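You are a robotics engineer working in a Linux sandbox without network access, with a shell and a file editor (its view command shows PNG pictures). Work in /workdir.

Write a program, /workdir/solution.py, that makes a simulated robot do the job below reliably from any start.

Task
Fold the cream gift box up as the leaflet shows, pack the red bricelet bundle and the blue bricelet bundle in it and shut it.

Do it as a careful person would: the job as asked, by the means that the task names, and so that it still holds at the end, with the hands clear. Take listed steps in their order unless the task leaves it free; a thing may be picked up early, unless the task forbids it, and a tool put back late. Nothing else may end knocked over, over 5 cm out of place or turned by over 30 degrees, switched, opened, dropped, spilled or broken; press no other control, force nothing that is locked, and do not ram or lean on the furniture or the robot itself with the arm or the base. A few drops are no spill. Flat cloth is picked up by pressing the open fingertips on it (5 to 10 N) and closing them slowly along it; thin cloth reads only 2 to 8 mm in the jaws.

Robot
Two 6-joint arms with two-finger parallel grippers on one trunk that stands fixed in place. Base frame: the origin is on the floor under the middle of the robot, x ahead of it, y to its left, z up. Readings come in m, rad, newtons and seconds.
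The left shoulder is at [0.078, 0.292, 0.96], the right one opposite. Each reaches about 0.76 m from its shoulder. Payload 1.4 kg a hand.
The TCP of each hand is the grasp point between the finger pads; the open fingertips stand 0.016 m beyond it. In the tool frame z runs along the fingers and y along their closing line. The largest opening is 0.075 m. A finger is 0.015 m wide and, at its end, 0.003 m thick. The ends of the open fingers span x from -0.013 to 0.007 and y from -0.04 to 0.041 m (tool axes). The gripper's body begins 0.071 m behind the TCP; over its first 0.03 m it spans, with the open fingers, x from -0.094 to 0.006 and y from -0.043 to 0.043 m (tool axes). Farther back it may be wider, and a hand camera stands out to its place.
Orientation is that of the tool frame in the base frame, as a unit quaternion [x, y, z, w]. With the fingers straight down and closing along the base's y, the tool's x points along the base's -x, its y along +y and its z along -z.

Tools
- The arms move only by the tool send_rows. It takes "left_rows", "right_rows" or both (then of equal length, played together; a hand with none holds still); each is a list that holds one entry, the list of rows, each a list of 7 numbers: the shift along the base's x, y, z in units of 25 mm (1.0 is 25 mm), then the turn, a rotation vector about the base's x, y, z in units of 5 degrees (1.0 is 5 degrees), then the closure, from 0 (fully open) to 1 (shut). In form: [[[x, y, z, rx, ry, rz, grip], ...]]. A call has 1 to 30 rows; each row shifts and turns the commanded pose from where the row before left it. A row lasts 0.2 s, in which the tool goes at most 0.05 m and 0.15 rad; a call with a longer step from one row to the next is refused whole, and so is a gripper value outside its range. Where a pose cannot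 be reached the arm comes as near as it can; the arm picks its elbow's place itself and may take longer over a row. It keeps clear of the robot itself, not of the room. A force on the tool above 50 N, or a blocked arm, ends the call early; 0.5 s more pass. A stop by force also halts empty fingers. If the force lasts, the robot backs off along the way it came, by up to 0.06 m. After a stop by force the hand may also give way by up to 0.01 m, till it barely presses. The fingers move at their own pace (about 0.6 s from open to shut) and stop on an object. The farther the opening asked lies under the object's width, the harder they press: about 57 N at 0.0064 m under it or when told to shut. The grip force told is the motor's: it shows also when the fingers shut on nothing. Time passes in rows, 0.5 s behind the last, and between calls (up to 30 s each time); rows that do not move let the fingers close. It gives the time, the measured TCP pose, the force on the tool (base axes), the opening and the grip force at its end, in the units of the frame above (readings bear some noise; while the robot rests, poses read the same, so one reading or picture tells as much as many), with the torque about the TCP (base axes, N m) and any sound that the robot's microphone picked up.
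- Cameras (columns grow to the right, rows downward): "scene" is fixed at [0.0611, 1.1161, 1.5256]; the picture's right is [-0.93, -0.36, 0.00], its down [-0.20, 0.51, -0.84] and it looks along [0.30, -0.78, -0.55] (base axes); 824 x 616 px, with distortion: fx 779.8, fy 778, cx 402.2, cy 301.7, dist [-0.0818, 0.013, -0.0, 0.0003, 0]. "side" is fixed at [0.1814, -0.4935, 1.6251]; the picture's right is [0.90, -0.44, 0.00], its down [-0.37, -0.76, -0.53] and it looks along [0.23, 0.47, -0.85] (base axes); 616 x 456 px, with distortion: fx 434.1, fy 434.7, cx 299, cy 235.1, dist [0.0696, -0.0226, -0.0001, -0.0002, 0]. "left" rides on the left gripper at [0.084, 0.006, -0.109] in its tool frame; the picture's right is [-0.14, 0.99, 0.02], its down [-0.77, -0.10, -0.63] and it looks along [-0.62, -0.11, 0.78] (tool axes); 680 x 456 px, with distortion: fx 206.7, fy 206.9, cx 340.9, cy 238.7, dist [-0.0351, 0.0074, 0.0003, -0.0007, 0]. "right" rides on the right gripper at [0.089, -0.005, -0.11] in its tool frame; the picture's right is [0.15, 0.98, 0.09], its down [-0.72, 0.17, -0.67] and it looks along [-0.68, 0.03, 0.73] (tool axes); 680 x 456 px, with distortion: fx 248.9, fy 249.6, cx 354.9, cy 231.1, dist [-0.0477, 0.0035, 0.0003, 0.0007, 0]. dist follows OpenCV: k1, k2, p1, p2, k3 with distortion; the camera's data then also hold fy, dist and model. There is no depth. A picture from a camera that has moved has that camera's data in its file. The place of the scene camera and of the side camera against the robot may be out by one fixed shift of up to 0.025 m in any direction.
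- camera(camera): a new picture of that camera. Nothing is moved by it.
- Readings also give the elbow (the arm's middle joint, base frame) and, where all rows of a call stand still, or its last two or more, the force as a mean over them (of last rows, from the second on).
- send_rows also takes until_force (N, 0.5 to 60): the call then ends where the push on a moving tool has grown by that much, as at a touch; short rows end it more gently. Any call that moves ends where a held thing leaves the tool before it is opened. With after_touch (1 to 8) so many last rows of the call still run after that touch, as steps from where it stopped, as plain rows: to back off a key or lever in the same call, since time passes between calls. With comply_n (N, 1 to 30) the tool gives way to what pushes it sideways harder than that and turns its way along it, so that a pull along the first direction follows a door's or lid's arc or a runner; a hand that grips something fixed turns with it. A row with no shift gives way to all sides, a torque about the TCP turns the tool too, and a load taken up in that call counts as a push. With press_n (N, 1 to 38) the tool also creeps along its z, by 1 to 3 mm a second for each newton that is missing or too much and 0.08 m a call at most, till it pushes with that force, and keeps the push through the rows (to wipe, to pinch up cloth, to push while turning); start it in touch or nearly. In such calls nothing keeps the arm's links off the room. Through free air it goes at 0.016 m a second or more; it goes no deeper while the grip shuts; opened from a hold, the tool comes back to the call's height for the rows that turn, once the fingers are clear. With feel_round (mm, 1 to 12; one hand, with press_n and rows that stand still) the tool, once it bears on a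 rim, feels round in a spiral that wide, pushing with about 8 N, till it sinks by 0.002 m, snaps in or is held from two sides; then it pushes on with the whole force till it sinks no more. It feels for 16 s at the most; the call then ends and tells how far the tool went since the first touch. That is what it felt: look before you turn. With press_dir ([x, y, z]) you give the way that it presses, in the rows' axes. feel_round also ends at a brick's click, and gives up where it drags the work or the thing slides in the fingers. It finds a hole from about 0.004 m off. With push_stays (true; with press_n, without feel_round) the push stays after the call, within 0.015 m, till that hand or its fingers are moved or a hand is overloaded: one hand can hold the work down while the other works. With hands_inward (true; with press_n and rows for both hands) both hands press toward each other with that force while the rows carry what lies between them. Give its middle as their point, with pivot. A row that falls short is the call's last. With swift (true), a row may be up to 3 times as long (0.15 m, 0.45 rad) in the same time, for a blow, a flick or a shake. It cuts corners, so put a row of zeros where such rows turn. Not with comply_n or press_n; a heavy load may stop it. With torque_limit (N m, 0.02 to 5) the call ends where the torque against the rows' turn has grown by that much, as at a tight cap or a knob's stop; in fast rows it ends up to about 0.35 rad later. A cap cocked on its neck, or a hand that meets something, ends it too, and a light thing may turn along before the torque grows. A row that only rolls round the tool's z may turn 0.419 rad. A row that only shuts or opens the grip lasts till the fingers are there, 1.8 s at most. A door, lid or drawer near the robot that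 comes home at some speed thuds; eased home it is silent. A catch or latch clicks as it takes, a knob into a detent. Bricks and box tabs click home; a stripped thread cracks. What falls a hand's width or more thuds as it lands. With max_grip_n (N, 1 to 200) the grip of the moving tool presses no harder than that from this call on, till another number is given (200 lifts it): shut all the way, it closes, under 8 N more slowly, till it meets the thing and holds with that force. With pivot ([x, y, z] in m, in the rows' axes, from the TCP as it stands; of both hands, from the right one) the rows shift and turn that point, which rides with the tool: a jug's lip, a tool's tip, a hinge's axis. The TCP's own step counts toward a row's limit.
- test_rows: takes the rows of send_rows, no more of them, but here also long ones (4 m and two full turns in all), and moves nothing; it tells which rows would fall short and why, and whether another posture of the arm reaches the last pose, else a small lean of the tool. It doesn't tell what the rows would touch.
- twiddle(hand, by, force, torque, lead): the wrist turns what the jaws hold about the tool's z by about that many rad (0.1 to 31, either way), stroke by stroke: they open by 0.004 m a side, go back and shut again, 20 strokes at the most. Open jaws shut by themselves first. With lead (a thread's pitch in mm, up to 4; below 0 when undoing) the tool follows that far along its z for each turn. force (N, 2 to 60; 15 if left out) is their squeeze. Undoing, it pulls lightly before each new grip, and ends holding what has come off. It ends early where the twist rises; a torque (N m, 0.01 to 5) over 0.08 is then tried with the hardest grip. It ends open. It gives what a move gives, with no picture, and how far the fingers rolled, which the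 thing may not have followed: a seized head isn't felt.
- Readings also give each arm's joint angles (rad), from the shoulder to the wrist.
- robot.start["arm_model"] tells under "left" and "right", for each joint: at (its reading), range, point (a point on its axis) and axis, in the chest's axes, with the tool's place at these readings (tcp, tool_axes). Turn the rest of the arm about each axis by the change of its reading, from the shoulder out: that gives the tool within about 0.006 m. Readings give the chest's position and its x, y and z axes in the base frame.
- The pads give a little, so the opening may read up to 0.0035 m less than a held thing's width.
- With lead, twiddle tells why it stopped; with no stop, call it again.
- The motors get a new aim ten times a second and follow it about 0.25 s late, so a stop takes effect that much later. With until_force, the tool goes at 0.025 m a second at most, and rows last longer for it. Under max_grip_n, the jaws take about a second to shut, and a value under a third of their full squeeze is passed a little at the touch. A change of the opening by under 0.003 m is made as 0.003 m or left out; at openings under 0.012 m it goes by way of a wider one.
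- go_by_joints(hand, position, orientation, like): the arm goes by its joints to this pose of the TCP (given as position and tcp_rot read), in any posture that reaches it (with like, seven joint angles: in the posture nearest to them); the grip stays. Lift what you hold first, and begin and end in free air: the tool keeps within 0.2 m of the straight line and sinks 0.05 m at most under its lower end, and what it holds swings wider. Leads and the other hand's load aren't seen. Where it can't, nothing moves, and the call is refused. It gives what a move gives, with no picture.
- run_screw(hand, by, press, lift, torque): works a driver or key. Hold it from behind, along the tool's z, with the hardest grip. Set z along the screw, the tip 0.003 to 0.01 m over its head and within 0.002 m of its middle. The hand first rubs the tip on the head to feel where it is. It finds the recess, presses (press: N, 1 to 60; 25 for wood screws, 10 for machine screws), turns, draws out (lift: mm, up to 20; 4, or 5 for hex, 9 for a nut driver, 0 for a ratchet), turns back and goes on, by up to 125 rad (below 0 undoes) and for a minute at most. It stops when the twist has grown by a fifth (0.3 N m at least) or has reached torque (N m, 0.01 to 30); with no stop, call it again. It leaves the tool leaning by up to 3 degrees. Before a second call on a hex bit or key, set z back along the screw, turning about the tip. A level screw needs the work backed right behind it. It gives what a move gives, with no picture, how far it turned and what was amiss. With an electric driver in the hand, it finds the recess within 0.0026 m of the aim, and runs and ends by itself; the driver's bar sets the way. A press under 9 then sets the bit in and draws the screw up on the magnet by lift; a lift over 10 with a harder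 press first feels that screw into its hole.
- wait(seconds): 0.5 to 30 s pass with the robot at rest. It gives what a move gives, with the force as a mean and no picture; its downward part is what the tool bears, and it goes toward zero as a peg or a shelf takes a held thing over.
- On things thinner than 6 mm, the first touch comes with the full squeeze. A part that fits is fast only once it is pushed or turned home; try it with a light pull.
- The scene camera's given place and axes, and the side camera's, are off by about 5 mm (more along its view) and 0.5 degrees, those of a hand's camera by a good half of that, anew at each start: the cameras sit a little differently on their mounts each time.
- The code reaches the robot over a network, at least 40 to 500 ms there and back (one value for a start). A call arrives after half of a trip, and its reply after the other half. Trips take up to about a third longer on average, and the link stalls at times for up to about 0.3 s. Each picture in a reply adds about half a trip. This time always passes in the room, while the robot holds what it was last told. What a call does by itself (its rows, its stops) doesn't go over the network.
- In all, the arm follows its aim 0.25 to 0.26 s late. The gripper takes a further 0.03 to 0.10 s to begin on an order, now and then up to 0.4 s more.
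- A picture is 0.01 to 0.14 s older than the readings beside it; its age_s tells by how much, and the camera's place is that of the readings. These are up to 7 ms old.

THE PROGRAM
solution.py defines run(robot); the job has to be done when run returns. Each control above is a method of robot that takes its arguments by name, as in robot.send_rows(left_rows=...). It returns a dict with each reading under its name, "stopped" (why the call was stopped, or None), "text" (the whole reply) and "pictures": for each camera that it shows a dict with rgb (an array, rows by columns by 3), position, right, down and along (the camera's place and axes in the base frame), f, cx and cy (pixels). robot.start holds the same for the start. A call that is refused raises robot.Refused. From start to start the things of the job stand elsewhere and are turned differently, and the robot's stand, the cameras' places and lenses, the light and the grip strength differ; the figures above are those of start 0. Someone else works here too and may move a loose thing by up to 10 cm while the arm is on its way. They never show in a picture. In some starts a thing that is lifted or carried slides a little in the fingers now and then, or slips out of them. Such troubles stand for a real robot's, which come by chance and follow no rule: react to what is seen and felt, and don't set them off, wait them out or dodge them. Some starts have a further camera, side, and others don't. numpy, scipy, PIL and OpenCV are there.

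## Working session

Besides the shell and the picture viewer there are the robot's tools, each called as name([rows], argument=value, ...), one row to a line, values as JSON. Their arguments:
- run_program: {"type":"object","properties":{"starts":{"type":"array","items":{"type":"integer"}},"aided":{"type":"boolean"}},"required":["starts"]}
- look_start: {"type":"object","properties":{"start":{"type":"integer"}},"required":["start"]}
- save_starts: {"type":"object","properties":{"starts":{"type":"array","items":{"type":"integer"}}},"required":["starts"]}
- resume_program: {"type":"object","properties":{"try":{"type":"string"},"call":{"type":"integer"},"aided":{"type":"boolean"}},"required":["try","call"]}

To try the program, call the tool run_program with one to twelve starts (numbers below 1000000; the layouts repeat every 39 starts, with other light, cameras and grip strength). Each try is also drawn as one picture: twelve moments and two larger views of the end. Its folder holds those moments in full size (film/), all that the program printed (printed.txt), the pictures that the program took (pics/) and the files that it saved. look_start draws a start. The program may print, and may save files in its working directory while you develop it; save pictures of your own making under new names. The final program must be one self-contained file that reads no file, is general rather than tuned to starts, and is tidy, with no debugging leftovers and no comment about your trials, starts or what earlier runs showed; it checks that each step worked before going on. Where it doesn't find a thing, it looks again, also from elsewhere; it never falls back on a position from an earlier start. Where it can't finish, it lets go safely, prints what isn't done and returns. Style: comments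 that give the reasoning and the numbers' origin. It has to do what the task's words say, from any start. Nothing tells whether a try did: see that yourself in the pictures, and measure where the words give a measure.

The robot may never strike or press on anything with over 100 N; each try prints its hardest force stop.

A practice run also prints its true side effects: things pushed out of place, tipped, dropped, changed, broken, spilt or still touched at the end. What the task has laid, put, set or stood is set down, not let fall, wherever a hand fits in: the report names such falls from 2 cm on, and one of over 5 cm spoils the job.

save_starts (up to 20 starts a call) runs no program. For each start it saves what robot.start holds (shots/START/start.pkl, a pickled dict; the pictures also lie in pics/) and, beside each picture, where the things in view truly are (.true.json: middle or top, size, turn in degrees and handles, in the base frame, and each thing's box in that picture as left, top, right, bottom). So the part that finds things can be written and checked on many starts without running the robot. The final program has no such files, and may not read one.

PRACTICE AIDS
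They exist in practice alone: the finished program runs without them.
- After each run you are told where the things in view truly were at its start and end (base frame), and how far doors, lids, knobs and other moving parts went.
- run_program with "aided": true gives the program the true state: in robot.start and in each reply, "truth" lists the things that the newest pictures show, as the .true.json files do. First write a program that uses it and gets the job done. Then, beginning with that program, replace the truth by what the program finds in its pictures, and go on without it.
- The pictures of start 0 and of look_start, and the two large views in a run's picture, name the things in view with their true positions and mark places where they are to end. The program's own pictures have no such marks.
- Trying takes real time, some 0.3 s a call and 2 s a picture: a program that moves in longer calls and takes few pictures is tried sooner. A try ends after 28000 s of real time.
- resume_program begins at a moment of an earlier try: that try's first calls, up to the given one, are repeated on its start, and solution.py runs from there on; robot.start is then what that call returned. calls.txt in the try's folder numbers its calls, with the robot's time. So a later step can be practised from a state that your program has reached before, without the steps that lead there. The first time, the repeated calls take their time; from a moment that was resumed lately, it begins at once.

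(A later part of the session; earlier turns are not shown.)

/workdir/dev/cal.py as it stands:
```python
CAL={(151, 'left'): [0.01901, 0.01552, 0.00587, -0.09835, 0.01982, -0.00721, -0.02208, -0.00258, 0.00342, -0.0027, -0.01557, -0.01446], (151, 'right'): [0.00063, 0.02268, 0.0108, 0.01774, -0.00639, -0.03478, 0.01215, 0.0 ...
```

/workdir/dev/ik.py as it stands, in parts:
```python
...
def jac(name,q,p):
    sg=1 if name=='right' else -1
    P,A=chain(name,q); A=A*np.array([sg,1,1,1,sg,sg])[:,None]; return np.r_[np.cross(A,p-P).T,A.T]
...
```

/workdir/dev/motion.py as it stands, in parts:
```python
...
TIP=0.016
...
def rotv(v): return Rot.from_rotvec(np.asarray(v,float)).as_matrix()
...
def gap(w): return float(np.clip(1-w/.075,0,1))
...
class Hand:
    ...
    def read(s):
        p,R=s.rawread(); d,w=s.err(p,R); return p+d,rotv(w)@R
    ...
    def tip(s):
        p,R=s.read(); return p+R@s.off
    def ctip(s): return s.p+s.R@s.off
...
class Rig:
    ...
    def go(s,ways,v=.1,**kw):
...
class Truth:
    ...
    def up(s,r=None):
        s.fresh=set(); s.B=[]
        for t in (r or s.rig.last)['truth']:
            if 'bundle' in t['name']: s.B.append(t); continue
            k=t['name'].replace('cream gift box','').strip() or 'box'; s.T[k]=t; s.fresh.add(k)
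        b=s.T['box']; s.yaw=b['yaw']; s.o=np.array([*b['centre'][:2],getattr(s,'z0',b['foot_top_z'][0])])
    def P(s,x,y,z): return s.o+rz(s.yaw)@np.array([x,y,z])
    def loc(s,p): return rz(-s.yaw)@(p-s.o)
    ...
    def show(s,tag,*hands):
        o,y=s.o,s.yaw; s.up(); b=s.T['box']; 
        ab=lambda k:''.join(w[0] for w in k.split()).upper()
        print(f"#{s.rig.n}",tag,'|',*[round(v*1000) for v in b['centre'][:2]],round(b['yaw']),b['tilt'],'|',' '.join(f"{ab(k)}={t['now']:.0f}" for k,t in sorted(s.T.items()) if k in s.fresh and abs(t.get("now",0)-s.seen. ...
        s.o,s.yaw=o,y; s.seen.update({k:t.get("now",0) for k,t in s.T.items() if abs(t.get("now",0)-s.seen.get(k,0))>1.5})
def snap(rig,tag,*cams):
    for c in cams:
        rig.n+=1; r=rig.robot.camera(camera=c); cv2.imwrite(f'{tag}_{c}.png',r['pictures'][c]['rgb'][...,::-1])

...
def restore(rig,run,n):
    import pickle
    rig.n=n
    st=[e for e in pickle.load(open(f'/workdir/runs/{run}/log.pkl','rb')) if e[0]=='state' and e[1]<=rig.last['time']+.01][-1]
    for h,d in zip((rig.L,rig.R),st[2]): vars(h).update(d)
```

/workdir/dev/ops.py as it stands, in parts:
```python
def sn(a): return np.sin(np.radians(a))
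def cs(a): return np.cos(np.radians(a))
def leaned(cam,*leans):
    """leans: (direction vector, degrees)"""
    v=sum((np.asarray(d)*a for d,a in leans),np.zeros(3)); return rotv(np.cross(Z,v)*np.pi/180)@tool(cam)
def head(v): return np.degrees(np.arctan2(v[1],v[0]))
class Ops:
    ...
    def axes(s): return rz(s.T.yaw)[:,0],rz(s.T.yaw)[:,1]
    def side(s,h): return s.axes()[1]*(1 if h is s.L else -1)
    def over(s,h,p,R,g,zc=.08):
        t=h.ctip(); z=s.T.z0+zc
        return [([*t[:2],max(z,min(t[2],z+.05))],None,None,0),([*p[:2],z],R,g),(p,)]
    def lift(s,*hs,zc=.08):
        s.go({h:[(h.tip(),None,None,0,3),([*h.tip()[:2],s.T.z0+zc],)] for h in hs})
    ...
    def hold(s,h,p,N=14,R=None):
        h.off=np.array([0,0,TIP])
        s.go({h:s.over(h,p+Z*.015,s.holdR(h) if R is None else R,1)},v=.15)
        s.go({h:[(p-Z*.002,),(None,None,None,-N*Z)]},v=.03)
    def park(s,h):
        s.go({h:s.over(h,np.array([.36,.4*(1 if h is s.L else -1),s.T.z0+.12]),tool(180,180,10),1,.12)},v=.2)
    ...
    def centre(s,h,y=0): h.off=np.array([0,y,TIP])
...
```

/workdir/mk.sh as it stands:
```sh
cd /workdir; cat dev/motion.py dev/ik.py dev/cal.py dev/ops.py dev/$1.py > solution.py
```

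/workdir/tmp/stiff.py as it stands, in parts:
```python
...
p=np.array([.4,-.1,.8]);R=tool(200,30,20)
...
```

View /workdir/start0/pics/000_scene.png

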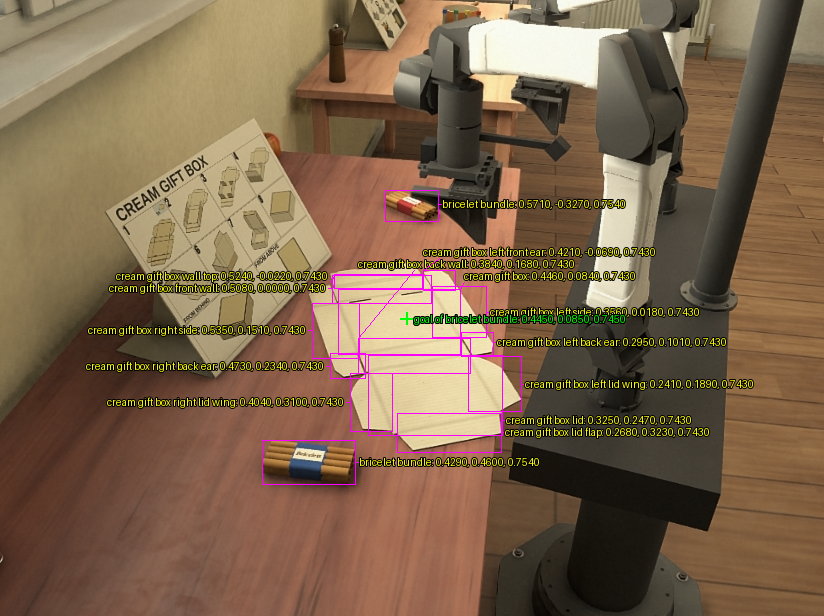

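```bash
cd /workdir && cat dev/e12.py; ls runs | tail -5; ls runs/049_start9 runs/049_start9/film; cat runs/049_start9/printed.txt; cat runs/045_start9/printed.txt; cat tmp/lib.py tmp/mont.py
```

```text
def main(robot):
    s=o=Ops(robot); L,R,T=o.L,o.R,o.T; W,D,H=T.W,T.D,T.H
    show=T.show; T.show=lambda t,*h:show(t,*h) if ('sweep' in t or 'up' in t or (t=='  rel' and not h)) else 0
    o.drag([.385,-.05],0); ex,ey=o.axes(); o.park(R)
    o.hold(L,T.P(.045,.02,0)); o.wall(R,L,T.P(-W/2,0,0),-ex,H,135,press=0)
    T.up(); h=R; out=-ex; rad=lambda a:out*cs(a)+Z*sn(a); c=T.P(-W/2,0,.005); r=.033; m=[]
    for a,F,t in((150,5,0),(150,5,0),(150,5,3),(150,5,20),(150,5,0),(170,22,0),(170,22,10)):
        s.go({h:[(c+(H+.015)*rad(50),None,None,0),(c+r*rad(50),),(c+r*rad(80),),(c+r*rad(110),),(c+r*rad(135),None,None,3*rad(225),4),(c+r*rad(a),None,None,F*rad(a+90),8),(None,)]})
        if t: s.rig.last=robot.wait(seconds=t)
        T.up(); m.append(f"{t}s:{T.T['left side']['now']:.0f}")
        s.go({h:[(h.tip(),None,None,0,8),(c+r*rad(125),),(c+r*rad(95),),(c+r*rad(50),)]},v=.05); T.up(); m[-1]+=f">{T.T['left side']['now']:.0f}"
    s.rig.last=robot.wait(seconds=30); T.up(); print(*m,T.T['left side']['now'])
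045_start9
046_start9
047_start9
048_start9
049_start9
runs/049_start9:
a_left.png
a_scene.png
calls.txt
film
film.png
log.pkl
pics
printed.txt
solution.py

runs/049_start9/film:
00_263s.png
01_277s.png
02_295s.png
03_295s.png
04_310s.png
05_327s.png
06_347s.png
07_365s.png
08_388s.png
09_388s.png
10_390s.png
11_391s.png
#96   up 1.04 | 385 -65 6 0 | FW=90 IW=99 LBE=85 LS=90 LF=56 RBE=74 RS=90 WT=80 | l -2,314,31 F-5,9,6 w41/4
#100   sweep 170 | 385 -65 6 0 | LF=172 | l -4,266,1 F-3,3,15 w40/0
#101   rel | 385 -65 6 0 | LF=100 |
#108   up 1.81 | 384 -64 6 0 | LLW=12 | l -25,214,57 F1,-2,-2 w40/0
#112   sweep 170 | 384 -64 6 0 | LLW=21 | l -111,228,6 F-13,1,26 w42/6
#113   rel | 384 -63 6 0 | LLW=25 |
#120   up 0.97 | 387 -61 7 0 | RLW=34 | l 97,238,19 F14,0,0 w41/6
#124   sweep 170 | 387 -61 7 0 | RLW=86 | l 67,232,-2 F4,2,8 w40/1
#125   rel | 387 -61 7 0 | RLW=48 |
#6 drag | 385 -41 2 0 |  |
#12   up 0.97 | 389 -43 4 0 | LS=46 | r -107,-3,40 F-8,3,0 w41/4
#16   sweep 145 | 389 -43 4 0 | LBE=-77 LFE=-77 LS=161 | r -39,2,12 F-7,0,20 w40/1
#17   rel | 389 -43 4 0 | LBE=-42 LFE=-42 LS=93 |
#24   up 0.97 | 386 -46 2 0 | RS=40 | r 108,-15,29 F15,0,2 w41/6
#28   sweep 145 | 386 -46 2 0 | RBE=-77 RFE=-77 RS=161 | r 33,-11,6 F7,1,21 w40/2
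#29   rel | 386 -47 2 0 | RBE=-41 RFE=-41 RS=92 |
#36   twist | 374 -58 12 1 | BW=-2 RBE=131 RS=84 | l 55,61,31 F2,-1,1 w2/59
#37   rel | 383 -55 8 0 | BW=-0 RBE=74 |
#44   twist | 383 -55 8 0 | LBE=152 LS=90 | r -60,54,30 F4,3,0 w2/59
#45   rel | 383 -55 8 0 | LBE=85 |
#49   twist | 382 -56 7 0 | BW=-2 LFE=153 L=2 | r -58,-48,29 F2,3,-2 w2/59
#50   rel | 383 -56 7 0 | LFE=86 |
#54   twist | 385 -56 8 1 | RFE=151 RS=90 | r 60,-49,29 F5,4,-1 w2/59
#55   rel | 385 -56 8 0 | RFE=85 |
#58 tilt | 382 -59 8 3 | LS=87 | l -73,14,49 F4,-8,-2 w2/59
#59 under | 382 -59 8 4 |  | r -5,-173,7 F5,-3,-3 w40/0
#60 let | 382 -59 8 4 | BW=2 FW=2 | r -5,-173,7 F4,-2,-3 w40/0
#62 held | 382 -59 8 0 | BW=0 FW=9 IW=4 L=-0 WT=4 | r -4,-173,7 F3,-3,-2 w40/1
#63 up | 382 -59 8 0 | FW=89 IW=6 LFE=90 RFE=90 WT=7 | r -1,-74,92 F-7,-5,0 w40/1
#64 roll | 382 -59 8 0 | IW=13 WT=42 | r -1,-41,78 F-4,-5,1 w40/0
#65 roll | 382 -59 8 0 | WT=51 | r -2,-45,68 F1,-5,11 w40/0
#66 roll | 383 -59 8 0 | FW=78 LS=90 WT=93 | r -3,-57,46 F-2,-1,11 w40/0
#67 rel | 383 -59 8 0 | FW=50 IW=2 LFE=87 RFE=87 WT=51 | r -7,-137,73 F5,2,0 w40/0
#68 at | 383 -59 8 0 | FW=36 IW=3 WT=67 | r -9,-119,43 F0,0,4 w70/1
#69 up | 383 -59 8 0 | FW=87 IW=1 LFE=89 RFE=89 WT=51 | r -10,-61,68 F3,-3,-2 w70/0
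#70 over | 383 -59 8 0 | FW=90 WT=64 | r -8,-61,57 F1,-4,-2 w48/0
#71 over | 383 -59 8 0 | IW=10 WT=92 | r -8,-61,42 F-5,-4,3 w42/0
#73 tuck | 383 -60 8 0 | IW=38 WT=98 | r -11,-66,23 F2,1,5 w33/3
#74 tuck | 383 -60 8 0 | IW=56 | r -12,-70,15 F1,0,7 w26/2
#75 tuck | 383 -60 8 0 | FW=89 IW=74 WT=88 | r -13,-73,15 F2,-1,10 w18/35
#76 pinch | 383 -60 8 0 | IW=83 WT=83 | r -12,-74,16 F3,0,5 w17/56
#77 rel | 383 -60 8 0 | FW=52 IW=42 LFE=87 RFE=87 WT=56 | r -6,-79,81 F2,2,-4 w40/0
import pickle, json, glob, numpy as np, cv2
def load(s):
    st=pickle.load(open(f'/workdir/shots/{s}/start.pkl','rb'))
    T={};B={}
    for f in glob.glob(f'/workdir/shots/{s}/pics/*.true.json'):
        for t in json.load(open(f))['things']:
            if 'bundle' in t['name']: B[tuple(t['centre'])]=t
            else: T[t['name'].replace('cream gift box','').strip() or 'box']=t
    return st,T,list(B.values())
def proj(c,P):
    P=np.asarray(P,float)-np.asarray(c['position'])
    z=P@np.asarray(c['along']); x=P@np.asarray(c['right'])/z; y=P@np.asarray(c['down'])/z
    k1,k2,p1,p2,k3=c['dist']; r2=x*x+y*y; d=1+k1*r2+k2*r2*r2+k3*r2**3
    u=x*d+2*p1*x*y+p2*(r2+2*x*x); v=y*d+p1*(r2+2*y*y)+2*p2*x*y
    return np.stack([c['f']*u+c['cx'],c['fy']*v+c['cy']],-1)
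def rect(c,o,ex,ey,xr,yr,res):
    xs=np.arange(xr[0],xr[1],res); ys=np.arange(yr[0],yr[1],res)
    X,Y=np.meshgrid(xs,ys)
    P=np.asarray(o)+X[...,None]*np.asarray(ex)+Y[...,None]*np.asarray(ey)
    uv=proj(c,P).astype(np.float32)
    return cv2.remap(c['rgb'],uv[...,0],uv[...,1],cv2.INTER_CUBIC)
import sys,cv2,glob,numpy as np,os
# usage: mont.py cols width files...
cols=int(sys.argv[1]); w=int(sys.argv[2]); fs=sys.argv[3:]
h=int(w*.72); ims=[]
for f in fs:
    im=cv2.imread(f); s=min(w/im.shape[1],h/im.shape[0]); im=cv2.resize(im,None,fx=s,fy=s,interpolation=cv2.INTER_AREA if s<1 else cv2.INTER_CUBIC)
    c=np.zeros((h,w,3),np.uint8); c[:im.shape[0],:im.shape[1]]=im[:h,:w]; cv2.putText(c,os.path.basename(f)[:-4],(4,16),0,.5,(0,255,255),1); ims.append(c)
while len(ims)%cols: ims.append(ims[0]*0)
cv2.imwrite('/workdir/tmp/m.png',np.vstack([np.hstack(ims[i:i+cols]) for i in range(0,len(ims),cols)]))
```

```bash
cd /workdir && cat >> dev/motion.py <<'EOF'
def track(rig,h,way,Fmax=16,gain=.8,tol=.004,tries=4):
    F=h.F[:3].copy()
    for w in way:
        t,R=(list(w)+[None])[:2]
        for i in range(tries):
            rig.go({h:[(t,R,None,F)]}); e=t-h.tip(); J=jac(h.name,h.q,t)[:3]
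            F=F+gain*np.linalg.solve(J/KP@J.T,e); F*=min(1,Fmax/np.linalg.norm(F))
            if np.linalg.norm(e)<tol: break
    return e
EOF
cat > dev/e11.py <<'EOF'
class O2(Ops):
    def wall(s,h,g,hinge,out,H,sd=None,sl=24,press=9,P=13,Ft=4,N=26,w=.04,a1=52):
        T=s.T; rad=lambda a:out*cs(a)+Z*sn(a); sd=s.side(h) if sd is None else sd; N0=g.F.copy()
        Rt=leaned(head(sd),(sd,sl)); Rt=rotv(np.cross(Z,out)*np.radians(8))@Rt
        h.off=np.array([0,np.sign(Rt[:,1]@out)*w/2,TIP]); p=hinge+out*(H+.016)
        for k in range(3):
            s.go({h:s.over(h,p+Z*.012,Rt,gap(w),.07)},v=.15); track(s.rig,h,[(p+Z*.012,)],4,tol=.002)
            s.go({h:[(p-Z*.003,None,None,h.F[:3]-Z*7,6),(None,)]}); T.show('  down',h); z=h.tip()[2]; p[2]=z
            s.go({h:[(p,None,None,-Z*4,2),(p-out*.016,None,None,-out*7-Z*4,8),(None,None,None,-out*P-Z*3,4)],g:[(None,None,None,-N*Z,8),(None,None,None,-N*Z+out*max(P-7,0),4)]},v=.02); T.show('  edge',h)
            c=h.tip(); c=c-out*H
            s.go({h:[(c+H*rad(a),None,None,-(P-max(0,a-25)*.08)*rad(a)+rad(a+90)*Ft*min(1.,a/15),1) for a in range(2,a1+2,3)]}); q=np.linalg.norm(h.tip()-c)/H; T.show(f'  up {q:.2f}',h)
            if q<1.15: break
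            s.go({h:[(h.tip(),None,None,0)],g:[(None,None,None,N0)]})
        d=.3*H; low=lambda a:c+H*rad(a)-d*rad(82)
        s.go({h:[(h.tip(),None,None,0),(h.tip()+out*.006+Z*.004,),(c+(H+.012)*rad(30),),(c+(H+.01)*out+Z*.003,)],g:[(None,None,None,-N*Z,7)]})
        s.go({h:[(low(20),None,None,-out*2+Z,5)]})
        track(s.rig,h,[(low(a),) for a in range(32,83,10)]+[(c+(H-d)*rad(a),) for a in range(92,143,10)]); T.show('  sweep',h); print(T.loc(h.F[:3]+T.o).round(1))
        s.go({h:[(c+(H-d)*rad(165),None,None,press*rad(255),6),(None,None,None,None,12)]}); T.show(f'  press',h)
        s.go({h:[(h.tip(),None,None,0),(c+rad(125)*(H-d),),(c+rad(95)*(H-d),),(c+rad(75)*(H-d),),(c+rad(80)*(H+.015),)],g:[(None,None,None,N0,5)]},v=.05); T.show('  rel')
def main(robot):
    s=o=O2(robot); L,R,T=o.L,o.R,o.T; W,D,H=T.W,T.D,T.H; restore(o.rig,'049_start9',101); ex,ey=o.axes()
    l0=D/2+H; l1=l0+D-.01; wx=W/2-.0044; ym=l0+.095
    o.park(L)
    o.lift(R); T.up(); o.hold(R,T.P(.04,ym-.02,0)); o.wall(L,R,T.P(-wx,ym,0),-ex,H-.0085); o.park(L)
    o.lift(R); T.up(); o.hold(R,T.P(-.035,ym-.025,0)); o.wall(L,R,T.P(wx,ym+.005,0),ex,H-.0085); o.lift(L,R); T.show('end'); snap(o.rig,'a','left','scene')
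EOF
sh mk.sh e11
```

```text
(no output)
```

resume_program(try="049_start9", call=101, aided=true)

```text
start 9: the program ran to its end; ended at 440 s after 96 calls; force stops 0; side effects: none; picture: runs/050_start9/film.png
truly, at the start (base frame, m): cream gift box middle [0.405, -0.016, 0.738], turned 6.0 degrees; bricelet bundle middle [0.553, -0.382, 0.749], turned -113.0 degrees; cream gift box inside top [0.405, -0.015, 0.739], turned 6.0 degrees; bricelet bundle middle [0.401, 0.48, 0.749], turned -152.0 degrees; cream gift box lid middle [0.384, 0.196, 0.738], turned to 0.0 degrees (shut 90.0, open 0.0); cream gift box left lid wing middle [0.293, 0.191, 0.738], turned to 0.0 degrees (shut 90.0, open 0.0); cream gift box back wall middle [0.394, 0.093, 0.738], turned to -0.0 degrees (shut 90.0, open 0.0); cream gift box left back ear middle [0.294, 0.082, 0.738], turned to 0.0 degrees (shut 90.0, open 0.0); cream gift box lid flap middle [0.375, 0.296, 0.738], turned to 0.0 degrees (shut 90.0, open 0.0); cream gift box right lid wing middle [0.475, 0.209, 0.738], turned to 0.0 degrees (shut 90.0, open 0.0); cream gift box right back ear middle [0.495, 0.102, 0.738], turned to 0.0 degrees (shut 90.0, open 0.0); cream gift box left side middle [0.304, -0.026, 0.738], turned to -0.0 degrees (shut 90.0, open 0.0); cream gift box right side middle [0.506, -0.007, 0.738], turned to -0.0 degrees (shut 90.0, open 0.0); cream gift box front wall middle [0.416, -0.125, 0.738], turned to -0.0 degrees (shut 90.0, open 0.0); cream gift box left front ear middle [0.315, -0.134, 0.738], turned to -0.0 degrees (shut 90.0, open 0.0); cream gift box inner wall middle [0.421, -0.182, 0.738], turned to -0.0 degrees (shut 90.0, open 0.0)
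truly, at the end (base frame, m): cream gift box middle [0.388, -0.061, 0.738], turned 8.0 degrees; bricelet bundle middle [0.553, -0.382, 0.749], turned -113.0 degrees; cream gift box inside top [0.388, -0.06, 0.739], turned 8.0 degrees; bricelet bundle middle [0.401, 0.48, 0.749], turned -152.0 degrees; cream gift box right lid wing middle [0.426, 0.163, 0.757], turned to 99.6 degrees (shut 90.0, open 0.0); cream gift box left lid wing middle [0.281, 0.143, 0.756], turned to 68.9 degrees (shut 90.0, open 0.0); cream gift box lid middle [0.359, 0.151, 0.738], turned to 0.0 degrees (shut 90.0, open 0.0); cream gift box lid flap middle [0.349, 0.225, 0.758], turned to 100.3 degrees (shut 90.0, open 0.0); cream gift box left back ear middle [0.33, 0.014, 0.763], turned to 84.9 degrees (shut 90.0, open 0.0); cream gift box back wall middle [0.373, 0.047, 0.738], turned to -0.0 degrees (shut 90.0, open 0.0); cream gift box right back ear middle [0.424, 0.033, 0.763], turned to 73.5 degrees (shut 90.0, open 0.0); cream gift box left side middle [0.313, -0.072, 0.763], turned to 90.0 degrees (shut 90.0, open 0.0); cream gift box right side middle [0.464, -0.051, 0.763], turned to 89.9 degrees (shut 90.0, open 0.0); cream gift box wall top middle [0.399, -0.141, 0.789], turned to 80.5 degrees (shut 90.0, open 0.0); cream gift box inner wall middle [0.399, -0.138, 0.765], turned to 98.6 degrees (shut 90.0, open 0.0); cream gift box front wall middle [0.4, -0.145, 0.763], turned to 89.5 degrees (shut 90.0, open 0.0)
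truly, parts that move: cream gift box lid turns from 90 (shut) to 0 (open) degrees: 0 at the start, 0 to 0.1 on the way, 0 at the end; cream gift box left lid wing turns from 90 (shut) to 0 (open) degrees: 0 at the start, 0 to 142 on the way, 68.9 at the end; cream gift box back wall turns from 90 (shut) to 0 (open) degrees: -0 at the start, -0.1 to -0 on the way, -0 at the end; cream gift box left back ear turns from 90 (shut) to 0 (open) degrees: 0 at the start, 0 to 85 on the way, 84.9 at the end; cream gift box lid flap turns from 90 (shut) to 0 (open) degrees: 0 at the start, 0 to 172 on the way, 100.3 at the end; cream gift box right lid wing turns from 90 (shut) to 0 (open) degrees: 0 at the start, 0 to 172 on the way, 99.6 at the end; cream gift box right back ear turns from 90 (shut) to 0 (open) degrees: 0 at the start, 0 to 73.6 on the way, 73.5 at the end; cream gift box left side turns from 90 (shut) to 0 (open) degrees: -0 at the start, -0 to 90 on the way, 90 at the end
#111   down | 385 -64 6 0 | FW=90 IW=99 LBE=85 LS=90 LF=100 RBE=74 RS=90 WT=80 | l -136,235,-1 F-4,3,22 w40/0
#112   edge | 385 -65 6 0 |  | l -113,230,0 F-17,4,5 w41/6
#113   up 1.01 | 385 -65 6 0 | LLW=48 | l -99,232,31 F-9,-3,-1 w41/4
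#145   sweep | 385 -65 6 0 | LLW=69 | l -51,231,17 F-3,1,1 w40/0
[-1.   0.6  1.4]
#146   press | 385 -65 6 0 |  | l -36,235,0 F-4,0,3 w40/0
#147   rel | 385 -65 6 0 |  |
#154   down | 385 -64 6 0 | LFE=90 | l 122,235,-4 F-2,1,9 w40/0
#155   edge | 385 -64 6 0 |  | l 102,237,-5 F17,1,2 w41/6
#156   up 1.03 | 388 -62 7 0 | RLW=37 | l 95,237,20 F13,1,1 w41/5
#192   sweep | 389 -62 8 0 | RLW=149 | l 43,235,14 F4,1,3 w40/0
[-2.4 -2.4 -2.4]
#193   press | 389 -62 8 0 | RLW=172 | l 37,236,3 F2,1,12 w40/0
#194   rel | 389 -62 8 0 | RLW=100 |
#195 end | 388 -61 8 0 |  |
```

```bash
cd /workdir && cat tmp/lv.py; sed -n 114,147p runs/050_start9/calls.txt | awk '{print $1,$2,$3,$4}' | sed -n '1p;$p'
```

```text
import sys,pickle,glob,numpy as np
from scipy.spatial.transform import Rotation as Rot
d=glob.glob(f'/workdir/runs/{int(sys.argv[1]):03d}_start'+(sys.argv[4] if len(sys.argv)>4 else '*'))[0]
t0,t1=float(sys.argv[2]),float(sys.argv[3])
ab=lambda k:''.join(w[0] for w in k.split()).upper()
for e in pickle.load(open(d+'/log.pkl','rb')):
    if e[0]!='read' or not t0<=e[1]['time']<=t1: continue
    r=e[1]; s=f"{r['time']:.1f} "
    for t in r.get('truth',[]):
        k=t['name'].replace('cream gift box','').strip()
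        if k=='': s+=f"box {np.round(np.array(t['centre'])*1000).astype(int)} {t['yaw']:.0f} t{t['tilt']} "
    for t in sorted(r.get('truth',[]),key=lambda t:t['name']):
        if abs(t.get('now',0))>1.5: s+=f"{ab(t['name'].replace('cream gift box',''))}={t['now']:.0f} "
    for h in('left','right'):
        p=np.array(r[h+'_position'])+Rot.from_quat(r[h+'_tcp_rot']).apply([0,0,.016])
        s+=f"|{h[0]} "+','.join(f'{x*1000:.0f}' for x in p)+' F'+','.join(f'{x:.0f}' for x in r[h+'_wrist_force'])
    print(s)
114 335.0 s send_rows
147 371.7 s send_rows
```

```bash
cd /workdir && python3 tmp/lv.py 50 330 367 | sed -E 's/box.*LLW=([0-9]+).*\|l/\1/; s/\|r.*//' | paste - - - 
```

```text
332.3 48 286,168,767 F-9,-4,-1	335.0 20 262,167,736 F0,0,3	336.6 18 274,162,736 F-8,-0,2
337.4 30 278,162,744 F-2,-2,-6	338.2 32 279,163,746 F-4,-1,-3	339.1 32 279,163,746 F-4,-2,-2
339.9 41 283,163,751 F-5,-3,0	340.8 42 284,163,751 F-8,-2,-1	341.6 48 287,163,755 F-6,-4,-4
342.4 52 289,164,757 F-10,-4,0	343.2 64 296,165,761 F-8,-5,-1	344.0 82 308,167,765 F-10,-3,3
345.0 81 308,168,764 F-7,-1,2	345.8 81 308,169,763 F-5,-1,3	346.6 81 307,169,763 F-4,-2,1
347.4 82 307,171,760 F-7,-3,1	348.4 82 308,171,760 F-4,-1,-1	349.4 82 308,171,761 F-6,-0,-2
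350.4 82 308,171,761 F-2,-3,-4	351.4 84 308,172,764 F-5,-1,-4	352.2 84 309,172,765 F-6,-1,-3
353.0 85 309,172,765 F-5,-0,-2	353.9 86 309,171,765 F-5,-0,-1	354.6 94 314,171,765 F-10,0,2
355.6 98 316,171,765 F-10,3,2	356.7 104 319,170,765 F-7,3,1	357.5 115 324,170,763 F-9,2,3
358.4 126 329,169,760 F-6,1,1	359.2 142 346,161,763 F-9,1,3	360.0 69 376,151,773 F-4,1,2
361.2 69 347,163,757 F0,-2,2	362.4 69 333,169,754 F-1,-1,1	363.6 69 333,170,754 F-3,0,1
```

```bash
cd /workdir
cat > dev/e11.py <<'EOF'
class O2(Ops):
    def crank(s,h,c,out,r,a1,Ft=3,Fmax=14,Rf=None,step=15):
        rad=lambda a:out*cs(a)+Z*sn(a); ang=lambda:np.degrees(np.arctan2((h.tip()-c)@Z,(h.tip()-c)@out)); a=ang(); log=[]
        for i in range(25):
            s.go({h:[(c+r*rad(a+step),Rf and Rf(a+step),None,Ft*rad(a+100),3)]}); b=ang(); log.append(f'{b:.0f}/{np.hypot((h.tip()-c)@Z,(h.tip()-c)@out)*1000:.0f}/{Ft}')
            if b>=a1: break
            if b-a<step*.4: Ft=min(Ft+1.5,Fmax)
            a=b
        print(*log)
def main(robot):
    s=o=O2(robot); L,R,T=o.L,o.R,o.T; W,D,H=T.W,T.D,T.H; restore(o.rig,'050_start9',195); ex,ey=o.axes()
    l0=D/2+H; l1=l0+D-.01; wx=W/2-.0044; ym=l0+.095
    o.park(L); o.hold(R,T.P(.04,ym-.02,0),22); h=L; out=-ex; rad=lambda a:out*cs(a)+Z*sn(a); c=T.P(-wx,ym,0); r=.028
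    Rt=rotv(np.cross(Z,out)*np.radians(8))@leaned(head(ey),(ey,24)); h.off=np.array([0,np.sign(Rt[:,1]@out)*.02,TIP])
    s.go({h:s.over(h,c+r*rad(40),Rt,gap(.04),.07)}); s.crank(h,c,out,r,135)
    s.go({h:[(c+r*rad(165),None,None,9*rad(255),6),(None,None,None,None,12)]}); T.show(f'  press',h)
    s.go({h:[(h.tip(),None,None,0),(c+rad(125)*r,),(c+rad(95)*r,),(c+rad(75)*r,),(c+rad(80)*(H+.015),)]},v=.05); o.lift(L,R); T.show('  rel'); T.up()
    # raise the lid
    out=ey; g=R; Rt=lambda l:rotv(np.cross(Z,out)*np.radians(l))@leaned(head(-ex),(-ex,5)); s.centre(g); s.centre(h,np.sign(Rt(0)[:,1]@out)*.0375)
    p=T.P(-.008,-D/2+.0034,H-.03); Rg=leaned(head(-ex),(-ex,8)); e=T.P(-.008,l1,0); c=T.P(-.008,D/2,0)
    s.go({g:s.over(g,p+Z*.05,Rg,gap(.045),.1),h:s.over(h,e+out*.015+Z*.008,Rt(45),0)},v=.15)
    s.go({g:[(p,),(None,None,1,None,4)]},v=.06); T.show('pinch',g)
    Q=rotv(np.cross(Z,-ey)*np.radians(7)); f=T.P(0,-D/2,0)
    s.go({g:[(f+Q@(p-f),Q@Rg,None,None,4)]},v=.06); T.show('tilt',g); print(T.T['lid']['centre'])
    s.go({h:[(e-out*.014+Z*.006,)]},v=.05); T.show('under',h)
    s.go({g:[(p,Rg,None,-5*Z,4)]},v=.06); T.show('back',g); r=l1-D/2-.018
    for a0 in (2,32,62): s.go({h:[(c+r*rad(a),None,None,rad(a+90),1) for a in range(a0,a0+30,2)]}); T.show('up',h)
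    snap(o.rig,'a','left','scene')
EOF
sh mk.sh e11
```

```text
(no output)
```

resume_program(try="050_start9", call=195, aided=true)

```text
start 9: the program crashed; ended at 466 s after 11 calls; force stops 0; side effects: gift box lid is still touched; gift box right dust is still touched; picture: runs/051_start9/film.png
truly, at the start (base frame, m): cream gift box middle [0.405, -0.016, 0.738], turned 6.0 degrees; bricelet bundle middle [0.553, -0.382, 0.749], turned -113.0 degrees; cream gift box inside top [0.405, -0.015, 0.739], turned 6.0 degrees; bricelet bundle middle [0.401, 0.48, 0.749], turned -152.0 degrees; cream gift box lid middle [0.384, 0.196, 0.738], turned to 0.0 degrees (shut 90.0, open 0.0); cream gift box left lid wing middle [0.293, 0.191, 0.738], turned to 0.0 degrees (shut 90.0, open 0.0); cream gift box back wall middle [0.394, 0.093, 0.738], turned to -0.0 degrees (shut 90.0, open 0.0); cream gift box left back ear middle [0.294, 0.082, 0.738], turned to 0.0 degrees (shut 90.0, open 0.0); cream gift box lid flap middle [0.375, 0.296, 0.738], turned to 0.0 degrees (shut 90.0, open 0.0); cream gift box right lid wing middle [0.475, 0.209, 0.738], turned to 0.0 degrees (shut 90.0, open 0.0); cream gift box right back ear middle [0.495, 0.102, 0.738], turned to 0.0 degrees (shut 90.0, open 0.0); cream gift box left side middle [0.304, -0.026, 0.738], turned to -0.0 degrees (shut 90.0, open 0.0); cream gift box right side middle [0.506, -0.007, 0.738], turned to -0.0 degrees (shut 90.0, open 0.0); cream gift box front wall middle [0.416, -0.125, 0.738], turned to -0.0 degrees (shut 90.0, open 0.0); cream gift box left front ear middle [0.315, -0.134, 0.738], turned to -0.0 degrees (shut 90.0, open 0.0); cream gift box inner wall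 middle [0.421, -0.182, 0.738], turned to -0.0 degrees (shut 90.0, open 0.0)
truly, at the end (base frame, m): cream gift box middle [0.39, -0.055, 0.738], turned 5.0 degrees; bricelet bundle middle [0.553, -0.382, 0.749], turned -113.0 degrees; cream gift box inside top [0.389, -0.053, 0.739], turned 5.0 degrees; bricelet bundle middle [0.401, 0.48, 0.749], turned -152.0 degrees; cream gift box lid middle [0.371, 0.158, 0.738], turned to 0.1 degrees (shut 90.0, open 0.0); cream gift box right lid wing middle [0.425, 0.166, 0.747], turned to 151.5 degrees (shut 90.0, open 0.0); cream gift box left lid wing middle [0.301, 0.156, 0.758], turned to 93.1 degrees (shut 90.0, open 0.0); cream gift box back wall middle [0.38, 0.055, 0.738], turned to -0.1 degrees (shut 90.0, open 0.0); cream gift box lid flap middle [0.365, 0.233, 0.758], turned to 100.2 degrees (shut 90.0, open 0.0); cream gift box right back ear middle [0.43, 0.038, 0.763], turned to 73.5 degrees (shut 90.0, open 0.0); cream gift box left back ear middle [0.335, 0.024, 0.763], turned to 84.9 degrees (shut 90.0, open 0.0); cream gift box right side middle [0.465, -0.048, 0.763], turned to 89.9 degrees (shut 90.0, open 0.0); cream gift box left side middle [0.314, -0.061, 0.763], turned to 89.9 degrees (shut 90.0, open 0.0); cream gift box inner wall middle [0.396, -0.131, 0.765], turned to 98.6 degrees (shut 90.0, open 0.0); cream gift box wall top middle [0.397, -0.135, 0.789], turned to 80.5 degrees (shut 90.0, open 0.0); cream gift box right front ear middle [0.445, -0.131, 0.763], turned to 89.6 degrees (shut 90.0, open 0.0)
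truly, parts that move: cream gift box lid turns from 90 (shut) to 0 (open) degrees: 0 at the start, 0 to 0.1 on the way, 0.1 at the end; cream gift box left lid wing turns from 90 (shut) to 0 (open) degrees: 0 at the start, 0 to 163.8 on the way, 93.1 at the end; cream gift box back wall turns from 90 (shut) to 0 (open) degrees: -0 at the start, -0.1 to -0 on the way, -0.1 at the end; cream gift box left back ear turns from 90 (shut) to 0 (open) degrees: 0 at the start, 0 to 85 on the way, 84.9 at the end; cream gift box lid flap turns from 90 (shut) to 0 (open) degrees: 0 at the start, 0 to 100.3 on the way, 100.2 at the end; cream gift box right lid wing turns from 90 (shut) to 0 (open) degrees: 0 at the start, 0 to 172 on the way, 151.5 at the end; cream gift box right back ear turns from 90 (shut) to 0 (open) degrees: 0 at the start, 0 to 73.6 on the way, 73.5 at the end; cream gift box left side turns from 90 (shut) to 0 (open) degrees: -0 at the start, -0 to 90 on the way, 89.9 at the end
81/26/3 109/32/3 124/29/3 139/31/3
#204   press | 390 -55 5 0 | IW=99 LBE=85 LLW=164 LS=90 LF=100 RBE=74 RFE=90 RLW=151 RS=90 WT=80 | l -48,215,6 F-4,-1,6 w40/0
Traceback (most recent call last):
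  File "solution.py", line 123, in run
    try: main(robot)
         ~~~~^^^^^^^
  File "solution.py", line 270, in main
    s.go({h:[(h.tip(),None,None,0),(c+rad(125)*r,),(c+rad(95)*r,),(c+rad(75)*r,),(c+rad(80)*(H+.015),)]},v=.05); o.lift(L,R); T.show('  rel'); T.up()
                                                                                                                 ~~~~~~^^^^^
  File "solution.py", line 190, in lift
    s.go({h:[(h.tip(),None,None,0,3),([*h.tip()[:2],s.T.z0+zc],)] for h in hs})
    ~~~~^^^^^^^^^^^^^^^^^^^^^^^^^^^^^^^^^^^^^^^^^^^^^^^^^^^^^^^^^^^^^^^^^^^^^^^
  File "solution.py", line 75, in go
    s.last=s.robot.send_rows(**a,**kw); s.n+=1
           ~~~~~~~~~~~~~~~~~^^^^^^^^^^
Refused: row 1 steps farther than a row can; nothing moved
```

```bash
cd /workdir && python3 - <<'EOF'
import re
s=open('dev/ops.py').read()
s=s.replace("s.go({h:[(h.tip(),None,None,0,3),","s.go({h:[(h.tip(),None,None,0,7),")
open('dev/ops.py','w').write(s)
s=open('dev/e11.py').read()
s=s.replace("restore(o.rig,'050_start9',195)","restore(o.rig,'051_start9',204)")
s=s.replace("o.park(L); o.hold(R,T.P(.04,ym-.02,0),22); h=L","h=L")
L=s.split('\n'); L=[l for l in L if 's.crank(h,c,out,r,135)' not in l and 'rad(165)' not in l]
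open('dev/e11.py','w').write('\n'.join(L))
EOF
sh mk.sh e11
```

```text
(no output)
```

resume_program(try="051_start9", call=204, aided=true)

```text
start 9: the program ran to its end; ended at 493 s after 12 calls; force stops 0; side effects: gift box front is still touched; gift box inner is still touched; picture: runs/052_start9/film.png
truly, at the start (base frame, m): cream gift box middle [0.405, -0.016, 0.738], turned 6.0 degrees; bricelet bundle middle [0.553, -0.382, 0.749], turned -113.0 degrees; cream gift box inside top [0.405, -0.015, 0.739], turned 6.0 degrees; bricelet bundle middle [0.401, 0.48, 0.749], turned -152.0 degrees; cream gift box lid middle [0.384, 0.196, 0.738], turned to 0.0 degrees (shut 90.0, open 0.0); cream gift box left lid wing middle [0.293, 0.191, 0.738], turned to 0.0 degrees (shut 90.0, open 0.0); cream gift box back wall middle [0.394, 0.093, 0.738], turned to -0.0 degrees (shut 90.0, open 0.0); cream gift box left back ear middle [0.294, 0.082, 0.738], turned to 0.0 degrees (shut 90.0, open 0.0); cream gift box lid flap middle [0.375, 0.296, 0.738], turned to 0.0 degrees (shut 90.0, open 0.0); cream gift box right lid wing middle [0.475, 0.209, 0.738], turned to 0.0 degrees (shut 90.0, open 0.0); cream gift box right back ear middle [0.495, 0.102, 0.738], turned to 0.0 degrees (shut 90.0, open 0.0); cream gift box left side middle [0.304, -0.026, 0.738], turned to -0.0 degrees (shut 90.0, open 0.0); cream gift box right side middle [0.506, -0.007, 0.738], turned to -0.0 degrees (shut 90.0, open 0.0); cream gift box front wall middle [0.416, -0.125, 0.738], turned to -0.0 degrees (shut 90.0, open 0.0); cream gift box left front ear middle [0.315, -0.134, 0.738], turned to -0.0 degrees (shut 90.0, open 0.0); cream gift box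 inner wall middle [0.421, -0.182, 0.738], turned to -0.0 degrees (shut 90.0, open 0.0)
truly, at the end (base frame, m): cream gift box middle [0.391, -0.061, 0.738], turned 5.0 degrees; bricelet bundle middle [0.553, -0.382, 0.749], turned -113.0 degrees; cream gift box inside top [0.391, -0.059, 0.739], turned 5.0 degrees; bricelet bundle middle [0.401, 0.48, 0.749], turned -152.0 degrees; cream gift box inner wall middle [0.397, -0.138, 0.765], turned to 99.2 degrees (shut 90.0, open 0.0); cream gift box front wall middle [0.398, -0.145, 0.763], turned to 90.0 degrees (shut 90.0, open 0.0); cream gift box wall top middle [0.398, -0.141, 0.789], turned to 81.3 degrees (shut 90.0, open 0.0); cream gift box left front ear middle [0.349, -0.145, 0.763], turned to 89.6 degrees (shut 90.0, open 0.0); cream gift box left side middle [0.315, -0.067, 0.763], turned to 89.9 degrees (shut 90.0, open 0.0); cream gift box right side middle [0.467, -0.055, 0.763], turned to 88.8 degrees (shut 90.0, open 0.0); cream gift box left back ear middle [0.337, 0.018, 0.763], turned to 84.8 degrees (shut 90.0, open 0.0); cream gift box right back ear middle [0.433, 0.031, 0.764], turned to 73.7 degrees (shut 90.0, open 0.0); cream gift box back wall middle [0.382, 0.048, 0.738], turned to -0.0 degrees (shut 90.0, open 0.0); cream gift box left lid wing middle [0.304, 0.146, 0.77], turned to 92.9 degrees (shut 90.0, open 0.0); cream gift box right lid wing middle [0.442, 0.157, 0.77], turned to 99.5 degrees (shut 90.0, open 0.0); cream gift box lid middle [0.374, 0.151, 0.75], turned to 9.0 degrees (shut 90.0, open 0.0)
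truly, parts that move: cream gift box lid turns from 90 (shut) to 0 (open) degrees: 0 at the start, -0.6 to 23.1 on the way, 9 at the end; cream gift box left lid wing turns from 90 (shut) to 0 (open) degrees: 0 at the start, 0 to 163.8 on the way, 92.9 at the end; cream gift box back wall turns from 90 (shut) to 0 (open) degrees: -0 at the start, -1.8 to 12.9 on the way, -0 at the end; cream gift box left back ear turns from 90 (shut) to 0 (open) degrees: 0 at the start, 0 to 84.9 on the way, 84.8 at the end; cream gift box lid flap turns from 90 (shut) to 0 (open) degrees: 0 at the start, 0 to 100.3 on the way, 99.8 at the end; cream gift box right lid wing turns from 90 (shut) to 0 (open) degrees: 0 at the start, 0 to 151.5 on the way, 99.5 at the end; cream gift box right back ear turns from 90 (shut) to 0 (open) degrees: 0 at the start, 0 to 74 on the way, 73.7 at the end; cream gift box left side turns from 90 (shut) to 0 (open) degrees: -0 at the start, -0 to 90 on the way, 89.9 at the end
#206   rel | 389 -55 5 0 | FW=90 IW=99 LBE=85 LLW=93 LS=90 LF=100 RBE=74 RLW=100 RS=90 WT=80 |
#208 pinch | 389 -58 5 0 |  | r -9,-80,19 F0,0,2 w8/58
#209 tilt | 389 -59 5 6 | BW=-2 | r -9,-81,20 F6,2,-2 w8/59
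[0.37, 0.154, 0.764]
#210 under | 389 -59 5 6 |  | l -10,283,6 F3,2,-2 w75/0
#211 back | 391 -61 5 0 | BW=3 L=2 | r -11,-78,19 F-6,-4,4 w8/59
#212 up | 391 -61 5 0 | BW=13 L=23 | l -8,255,97 F0,1,-4 w75/0
#213 up | 391 -61 5 0 | BW=-0 L=9 | l -10,183,169 F-1,1,-3 w75/0
#214 up | 391 -61 5 0 |  | l -10,88,193 F-4,3,-1 w75/0
```

```bash
cd /workdir
cat > dev/e11.py <<'EOF'
class O2(Ops):
    def crank(s,h,c,out,r,a1,Ft=3,Fmax=14,Rf=None,step=15):
        rad=lambda a:out*cs(a)+Z*sn(a); ang=lambda:np.degrees(np.arctan2((h.tip()-c)@Z,(h.tip()-c)@out)); a=ang(); log=[]
        for i in range(25):
            s.go({h:[(c+r*rad(a+step),Rf and Rf(a+step),None,Ft*rad(a+100),3)]}); b=ang(); log.append(f'{b:.0f}/{np.hypot((h.tip()-c)@Z,(h.tip()-c)@out)*1000:.0f}/{Ft}')
            if b>=a1: break
            if b-a<step*.4: Ft=min(Ft+1.5,Fmax)
            a=b
        print(*log)
    def wall(s,h,g,hinge,out,H,sd=None,sl=24,press=9,P=13,Ft=4,N=26,w=.04,a1=52,scoop=True):
        T=s.T; rad=lambda a:out*cs(a)+Z*sn(a); sd=s.side(h) if sd is None else sd; N0=g.F.copy()
        Rt=leaned(head(sd),(sd,sl)); Rt=rotv(np.cross(Z,out)*np.radians(8))@Rt
        h.off=np.array([0,np.sign(Rt[:,1]@out)*w/2,TIP]); p=hinge+out*(H+.016)
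        for k in range(3):
            s.go({h:s.over(h,p+Z*.012,Rt,gap(w),.07)},v=.15)
            s.go({h:[(p-Z*.003,None,None,-Z*7,6),(None,)]}); z=h.tip()[2]; p[2]=z
            if not scoop: c=p-out*(H+.016); break
            s.go({h:[(p,None,None,-Z*4,2),(p-out*.016,None,None,-out*7-Z*4,8),(None,None,None,-out*P-Z*3,4)],g:[(None,None,None,-N*Z,8),(None,None,None,-N*Z+out*max(P-7,0),4)]},v=.02)
            c=h.tip(); c=c-out*H
            s.go({h:[(c+H*rad(a),None,None,-(P-max(0,a-25)*.08)*rad(a)+rad(a+90)*Ft*min(1.,a/15),1) for a in range(2,a1+2,3)]}); q=np.linalg.norm(h.tip()-c)/H; T.show(f'  up {q:.2f}',h)
            if q<1.15: break
            s.go({h:[(h.tip(),None,None,0)],g:[(None,None,None,N0)]})
        d=.3*H; low=lambda a:c+H*rad(a)-d*rad(82); r=H-d
        if scoop: s.go({h:[(h.tip(),None,None,0),(h.tip()+out*.006+Z*.004,),(c+(H+.012)*rad(30),),(c+(H+.01)*out+Z*.003,)],g:[(None,None,None,-N*Z,7)]})
        s.go({h:[(low(20),None,None,-out*5+Z,5)]+[(low(a),None,None,-5*cs(a)*rad(a)+Ft*rad(a+90),1) for a in range(22,83,5)]}); T.show('  roll',h)
        s.crank(h,c,out,r,135)
        s.go({h:[(c+r*rad(165),None,None,press*rad(255),6),(None,None,None,None,12)]}); T.show(f'  press',h)
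        s.go({h:[(h.tip(),None,None,0),(c+rad(125)*r,),(c+rad(95)*r,),(c+rad(75)*r,),(c+rad(80)*(H+.015),)],g:[(None,None,None,N0,5)]},v=.05); T.show('  rel')
    def under(s,y):
        T,h,g=s.T,s.L,s.R; T.up(); ex,ey=s.axes(); W,D,H=T.W,T.D,T.H
        out=ey; Rt=lambda l:rotv(np.cross(Z,out)*np.radians(l))@leaned(head(-ex),(-ex,5)); s.centre(g); s.centre(h,np.sign(Rt(0)[:,1]@out)*.0375)
        p=T.P(-.008,-D/2+.0034,H-.03); Rg=leaned(head(-ex),(-ex,8)); e=T.P(-.008,y,0)
        s.go({g:s.over(g,p+Z*.05,Rg,gap(.045),.1),h:s.over(h,e+out*.018+Z*.008,Rt(45),0)},v=.15)
        s.go({g:[(p,),(None,None,1,None,4)]},v=.06)
        Q=rotv(np.cross(Z,-ey)*np.radians(7)); f=T.P(0,-D/2,0)
        s.go({g:[(f+Q@(p-f),Q@Rg,None,None,4)]},v=.06); dy=ey*((g.tip()-f-Q@(p-f))@ey); T.show('tilt',g)
        s.go({h:[(e+dy-out*.018+Z*.006,None,None,-out)]},v=.05); T.show('under',h)
        s.go({g:[(p+dy,Rg,None,-10*Z,6)]},v=.06); T.show('back',g)
        return T.P(-.008,D/2,0)+ey*((g.tip()-p)@ey),Rt
    def back(s):
        T,h,g=s.T,s.L,s.R; ex,ey=s.axes(); W,D,H=T.W,T.D,T.H; out=ey; rad=lambda a:out*cs(a)+Z*sn(a); r=H+D-.01
        c,Rt=s.under(D/2+r+H-.009); t=h.ctip(); s.centre(h); n=rad(135)
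        at=lambda a:c+r*rad(a)+(H-.009-.022)*rad(45)
        s.go({h:[(t+(at(12)-t)*k/6+n*.0375*(1-k/6),None,k/6,0,1) for k in range(1,7)]+[(None,),(None,)]}); T.show('pinch',h)
        for a0,a1 in((14,40),(42,92),(90,4)):
            A=np.linspace(a0,a1,abs(a1-a0)//3)
            s.go({h:[(at(a),None,None,4*rad(a)+np.sign(a1-a0)*rad(a+90),1) for a in A],g:[(None,None,None,-10*Z-3*out*cs(a),1) for a in A]}); T.show('arc',h)
        s.go({h:[(at(1),None,None,-2*Z,2),(None,None,None,None,8),(at(1)+n*.015,None,gap(.03),0,4),(at(1)+n*.015+rad(45)*.05,)]}); s.go({g:[(None,None,gap(.03),0,5)]}); s.lift(h,g); T.show('rel')
def main(robot):
    s=o=O2(robot); L,R,T=o.L,o.R,o.T; W,D,H=T.W,T.D,T.H; restore(o.rig,'047_start9',89); ex,ey=o.axes()
    l0=D/2+H; l1=l0+D-.01; wx=W/2-.0044; ym=l0+.095
    o.lift(L); o.back(); T.up(); ex,ey=o.axes()
    o.hold(R,T.P(0,l0+.06,0),14,leaned(head(-ex),(-ey,28))); o.wall(L,R,T.P(0,l1,0),ey,H-.009,sd=-ex,sl=8,scoop=False); o.park(L)
    o.lift(R); T.up(); o.hold(R,T.P(.04,ym-.02,0)); o.wall(L,R,T.P(-wx,ym,0),-ex,H-.0085); o.park(L)
    o.lift(R); T.up(); o.hold(R,T.P(-.035,ym-.025,0)); o.wall(L,R,T.P(wx,ym+.005,0),ex,H-.0085); o.lift(L,R); o.park(L)
    c,Rt=o.under(l1); r=l1-D/2-.022; h=L; ex,ey=o.axes(); out=ey; rad=lambda a:out*cs(a)+Z*sn(a)
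    for a0 in (2,32,62): s.go({h:[(c+(r-.02*min(1,a/50))*rad(a),None,None,rad(a+90),1) for a in range(a0,a0+30,2)]}); T.show('up',h)
    snap(o.rig,'a','left','scene')
EOF
sh mk.sh e11
```

```text
(no output)
```

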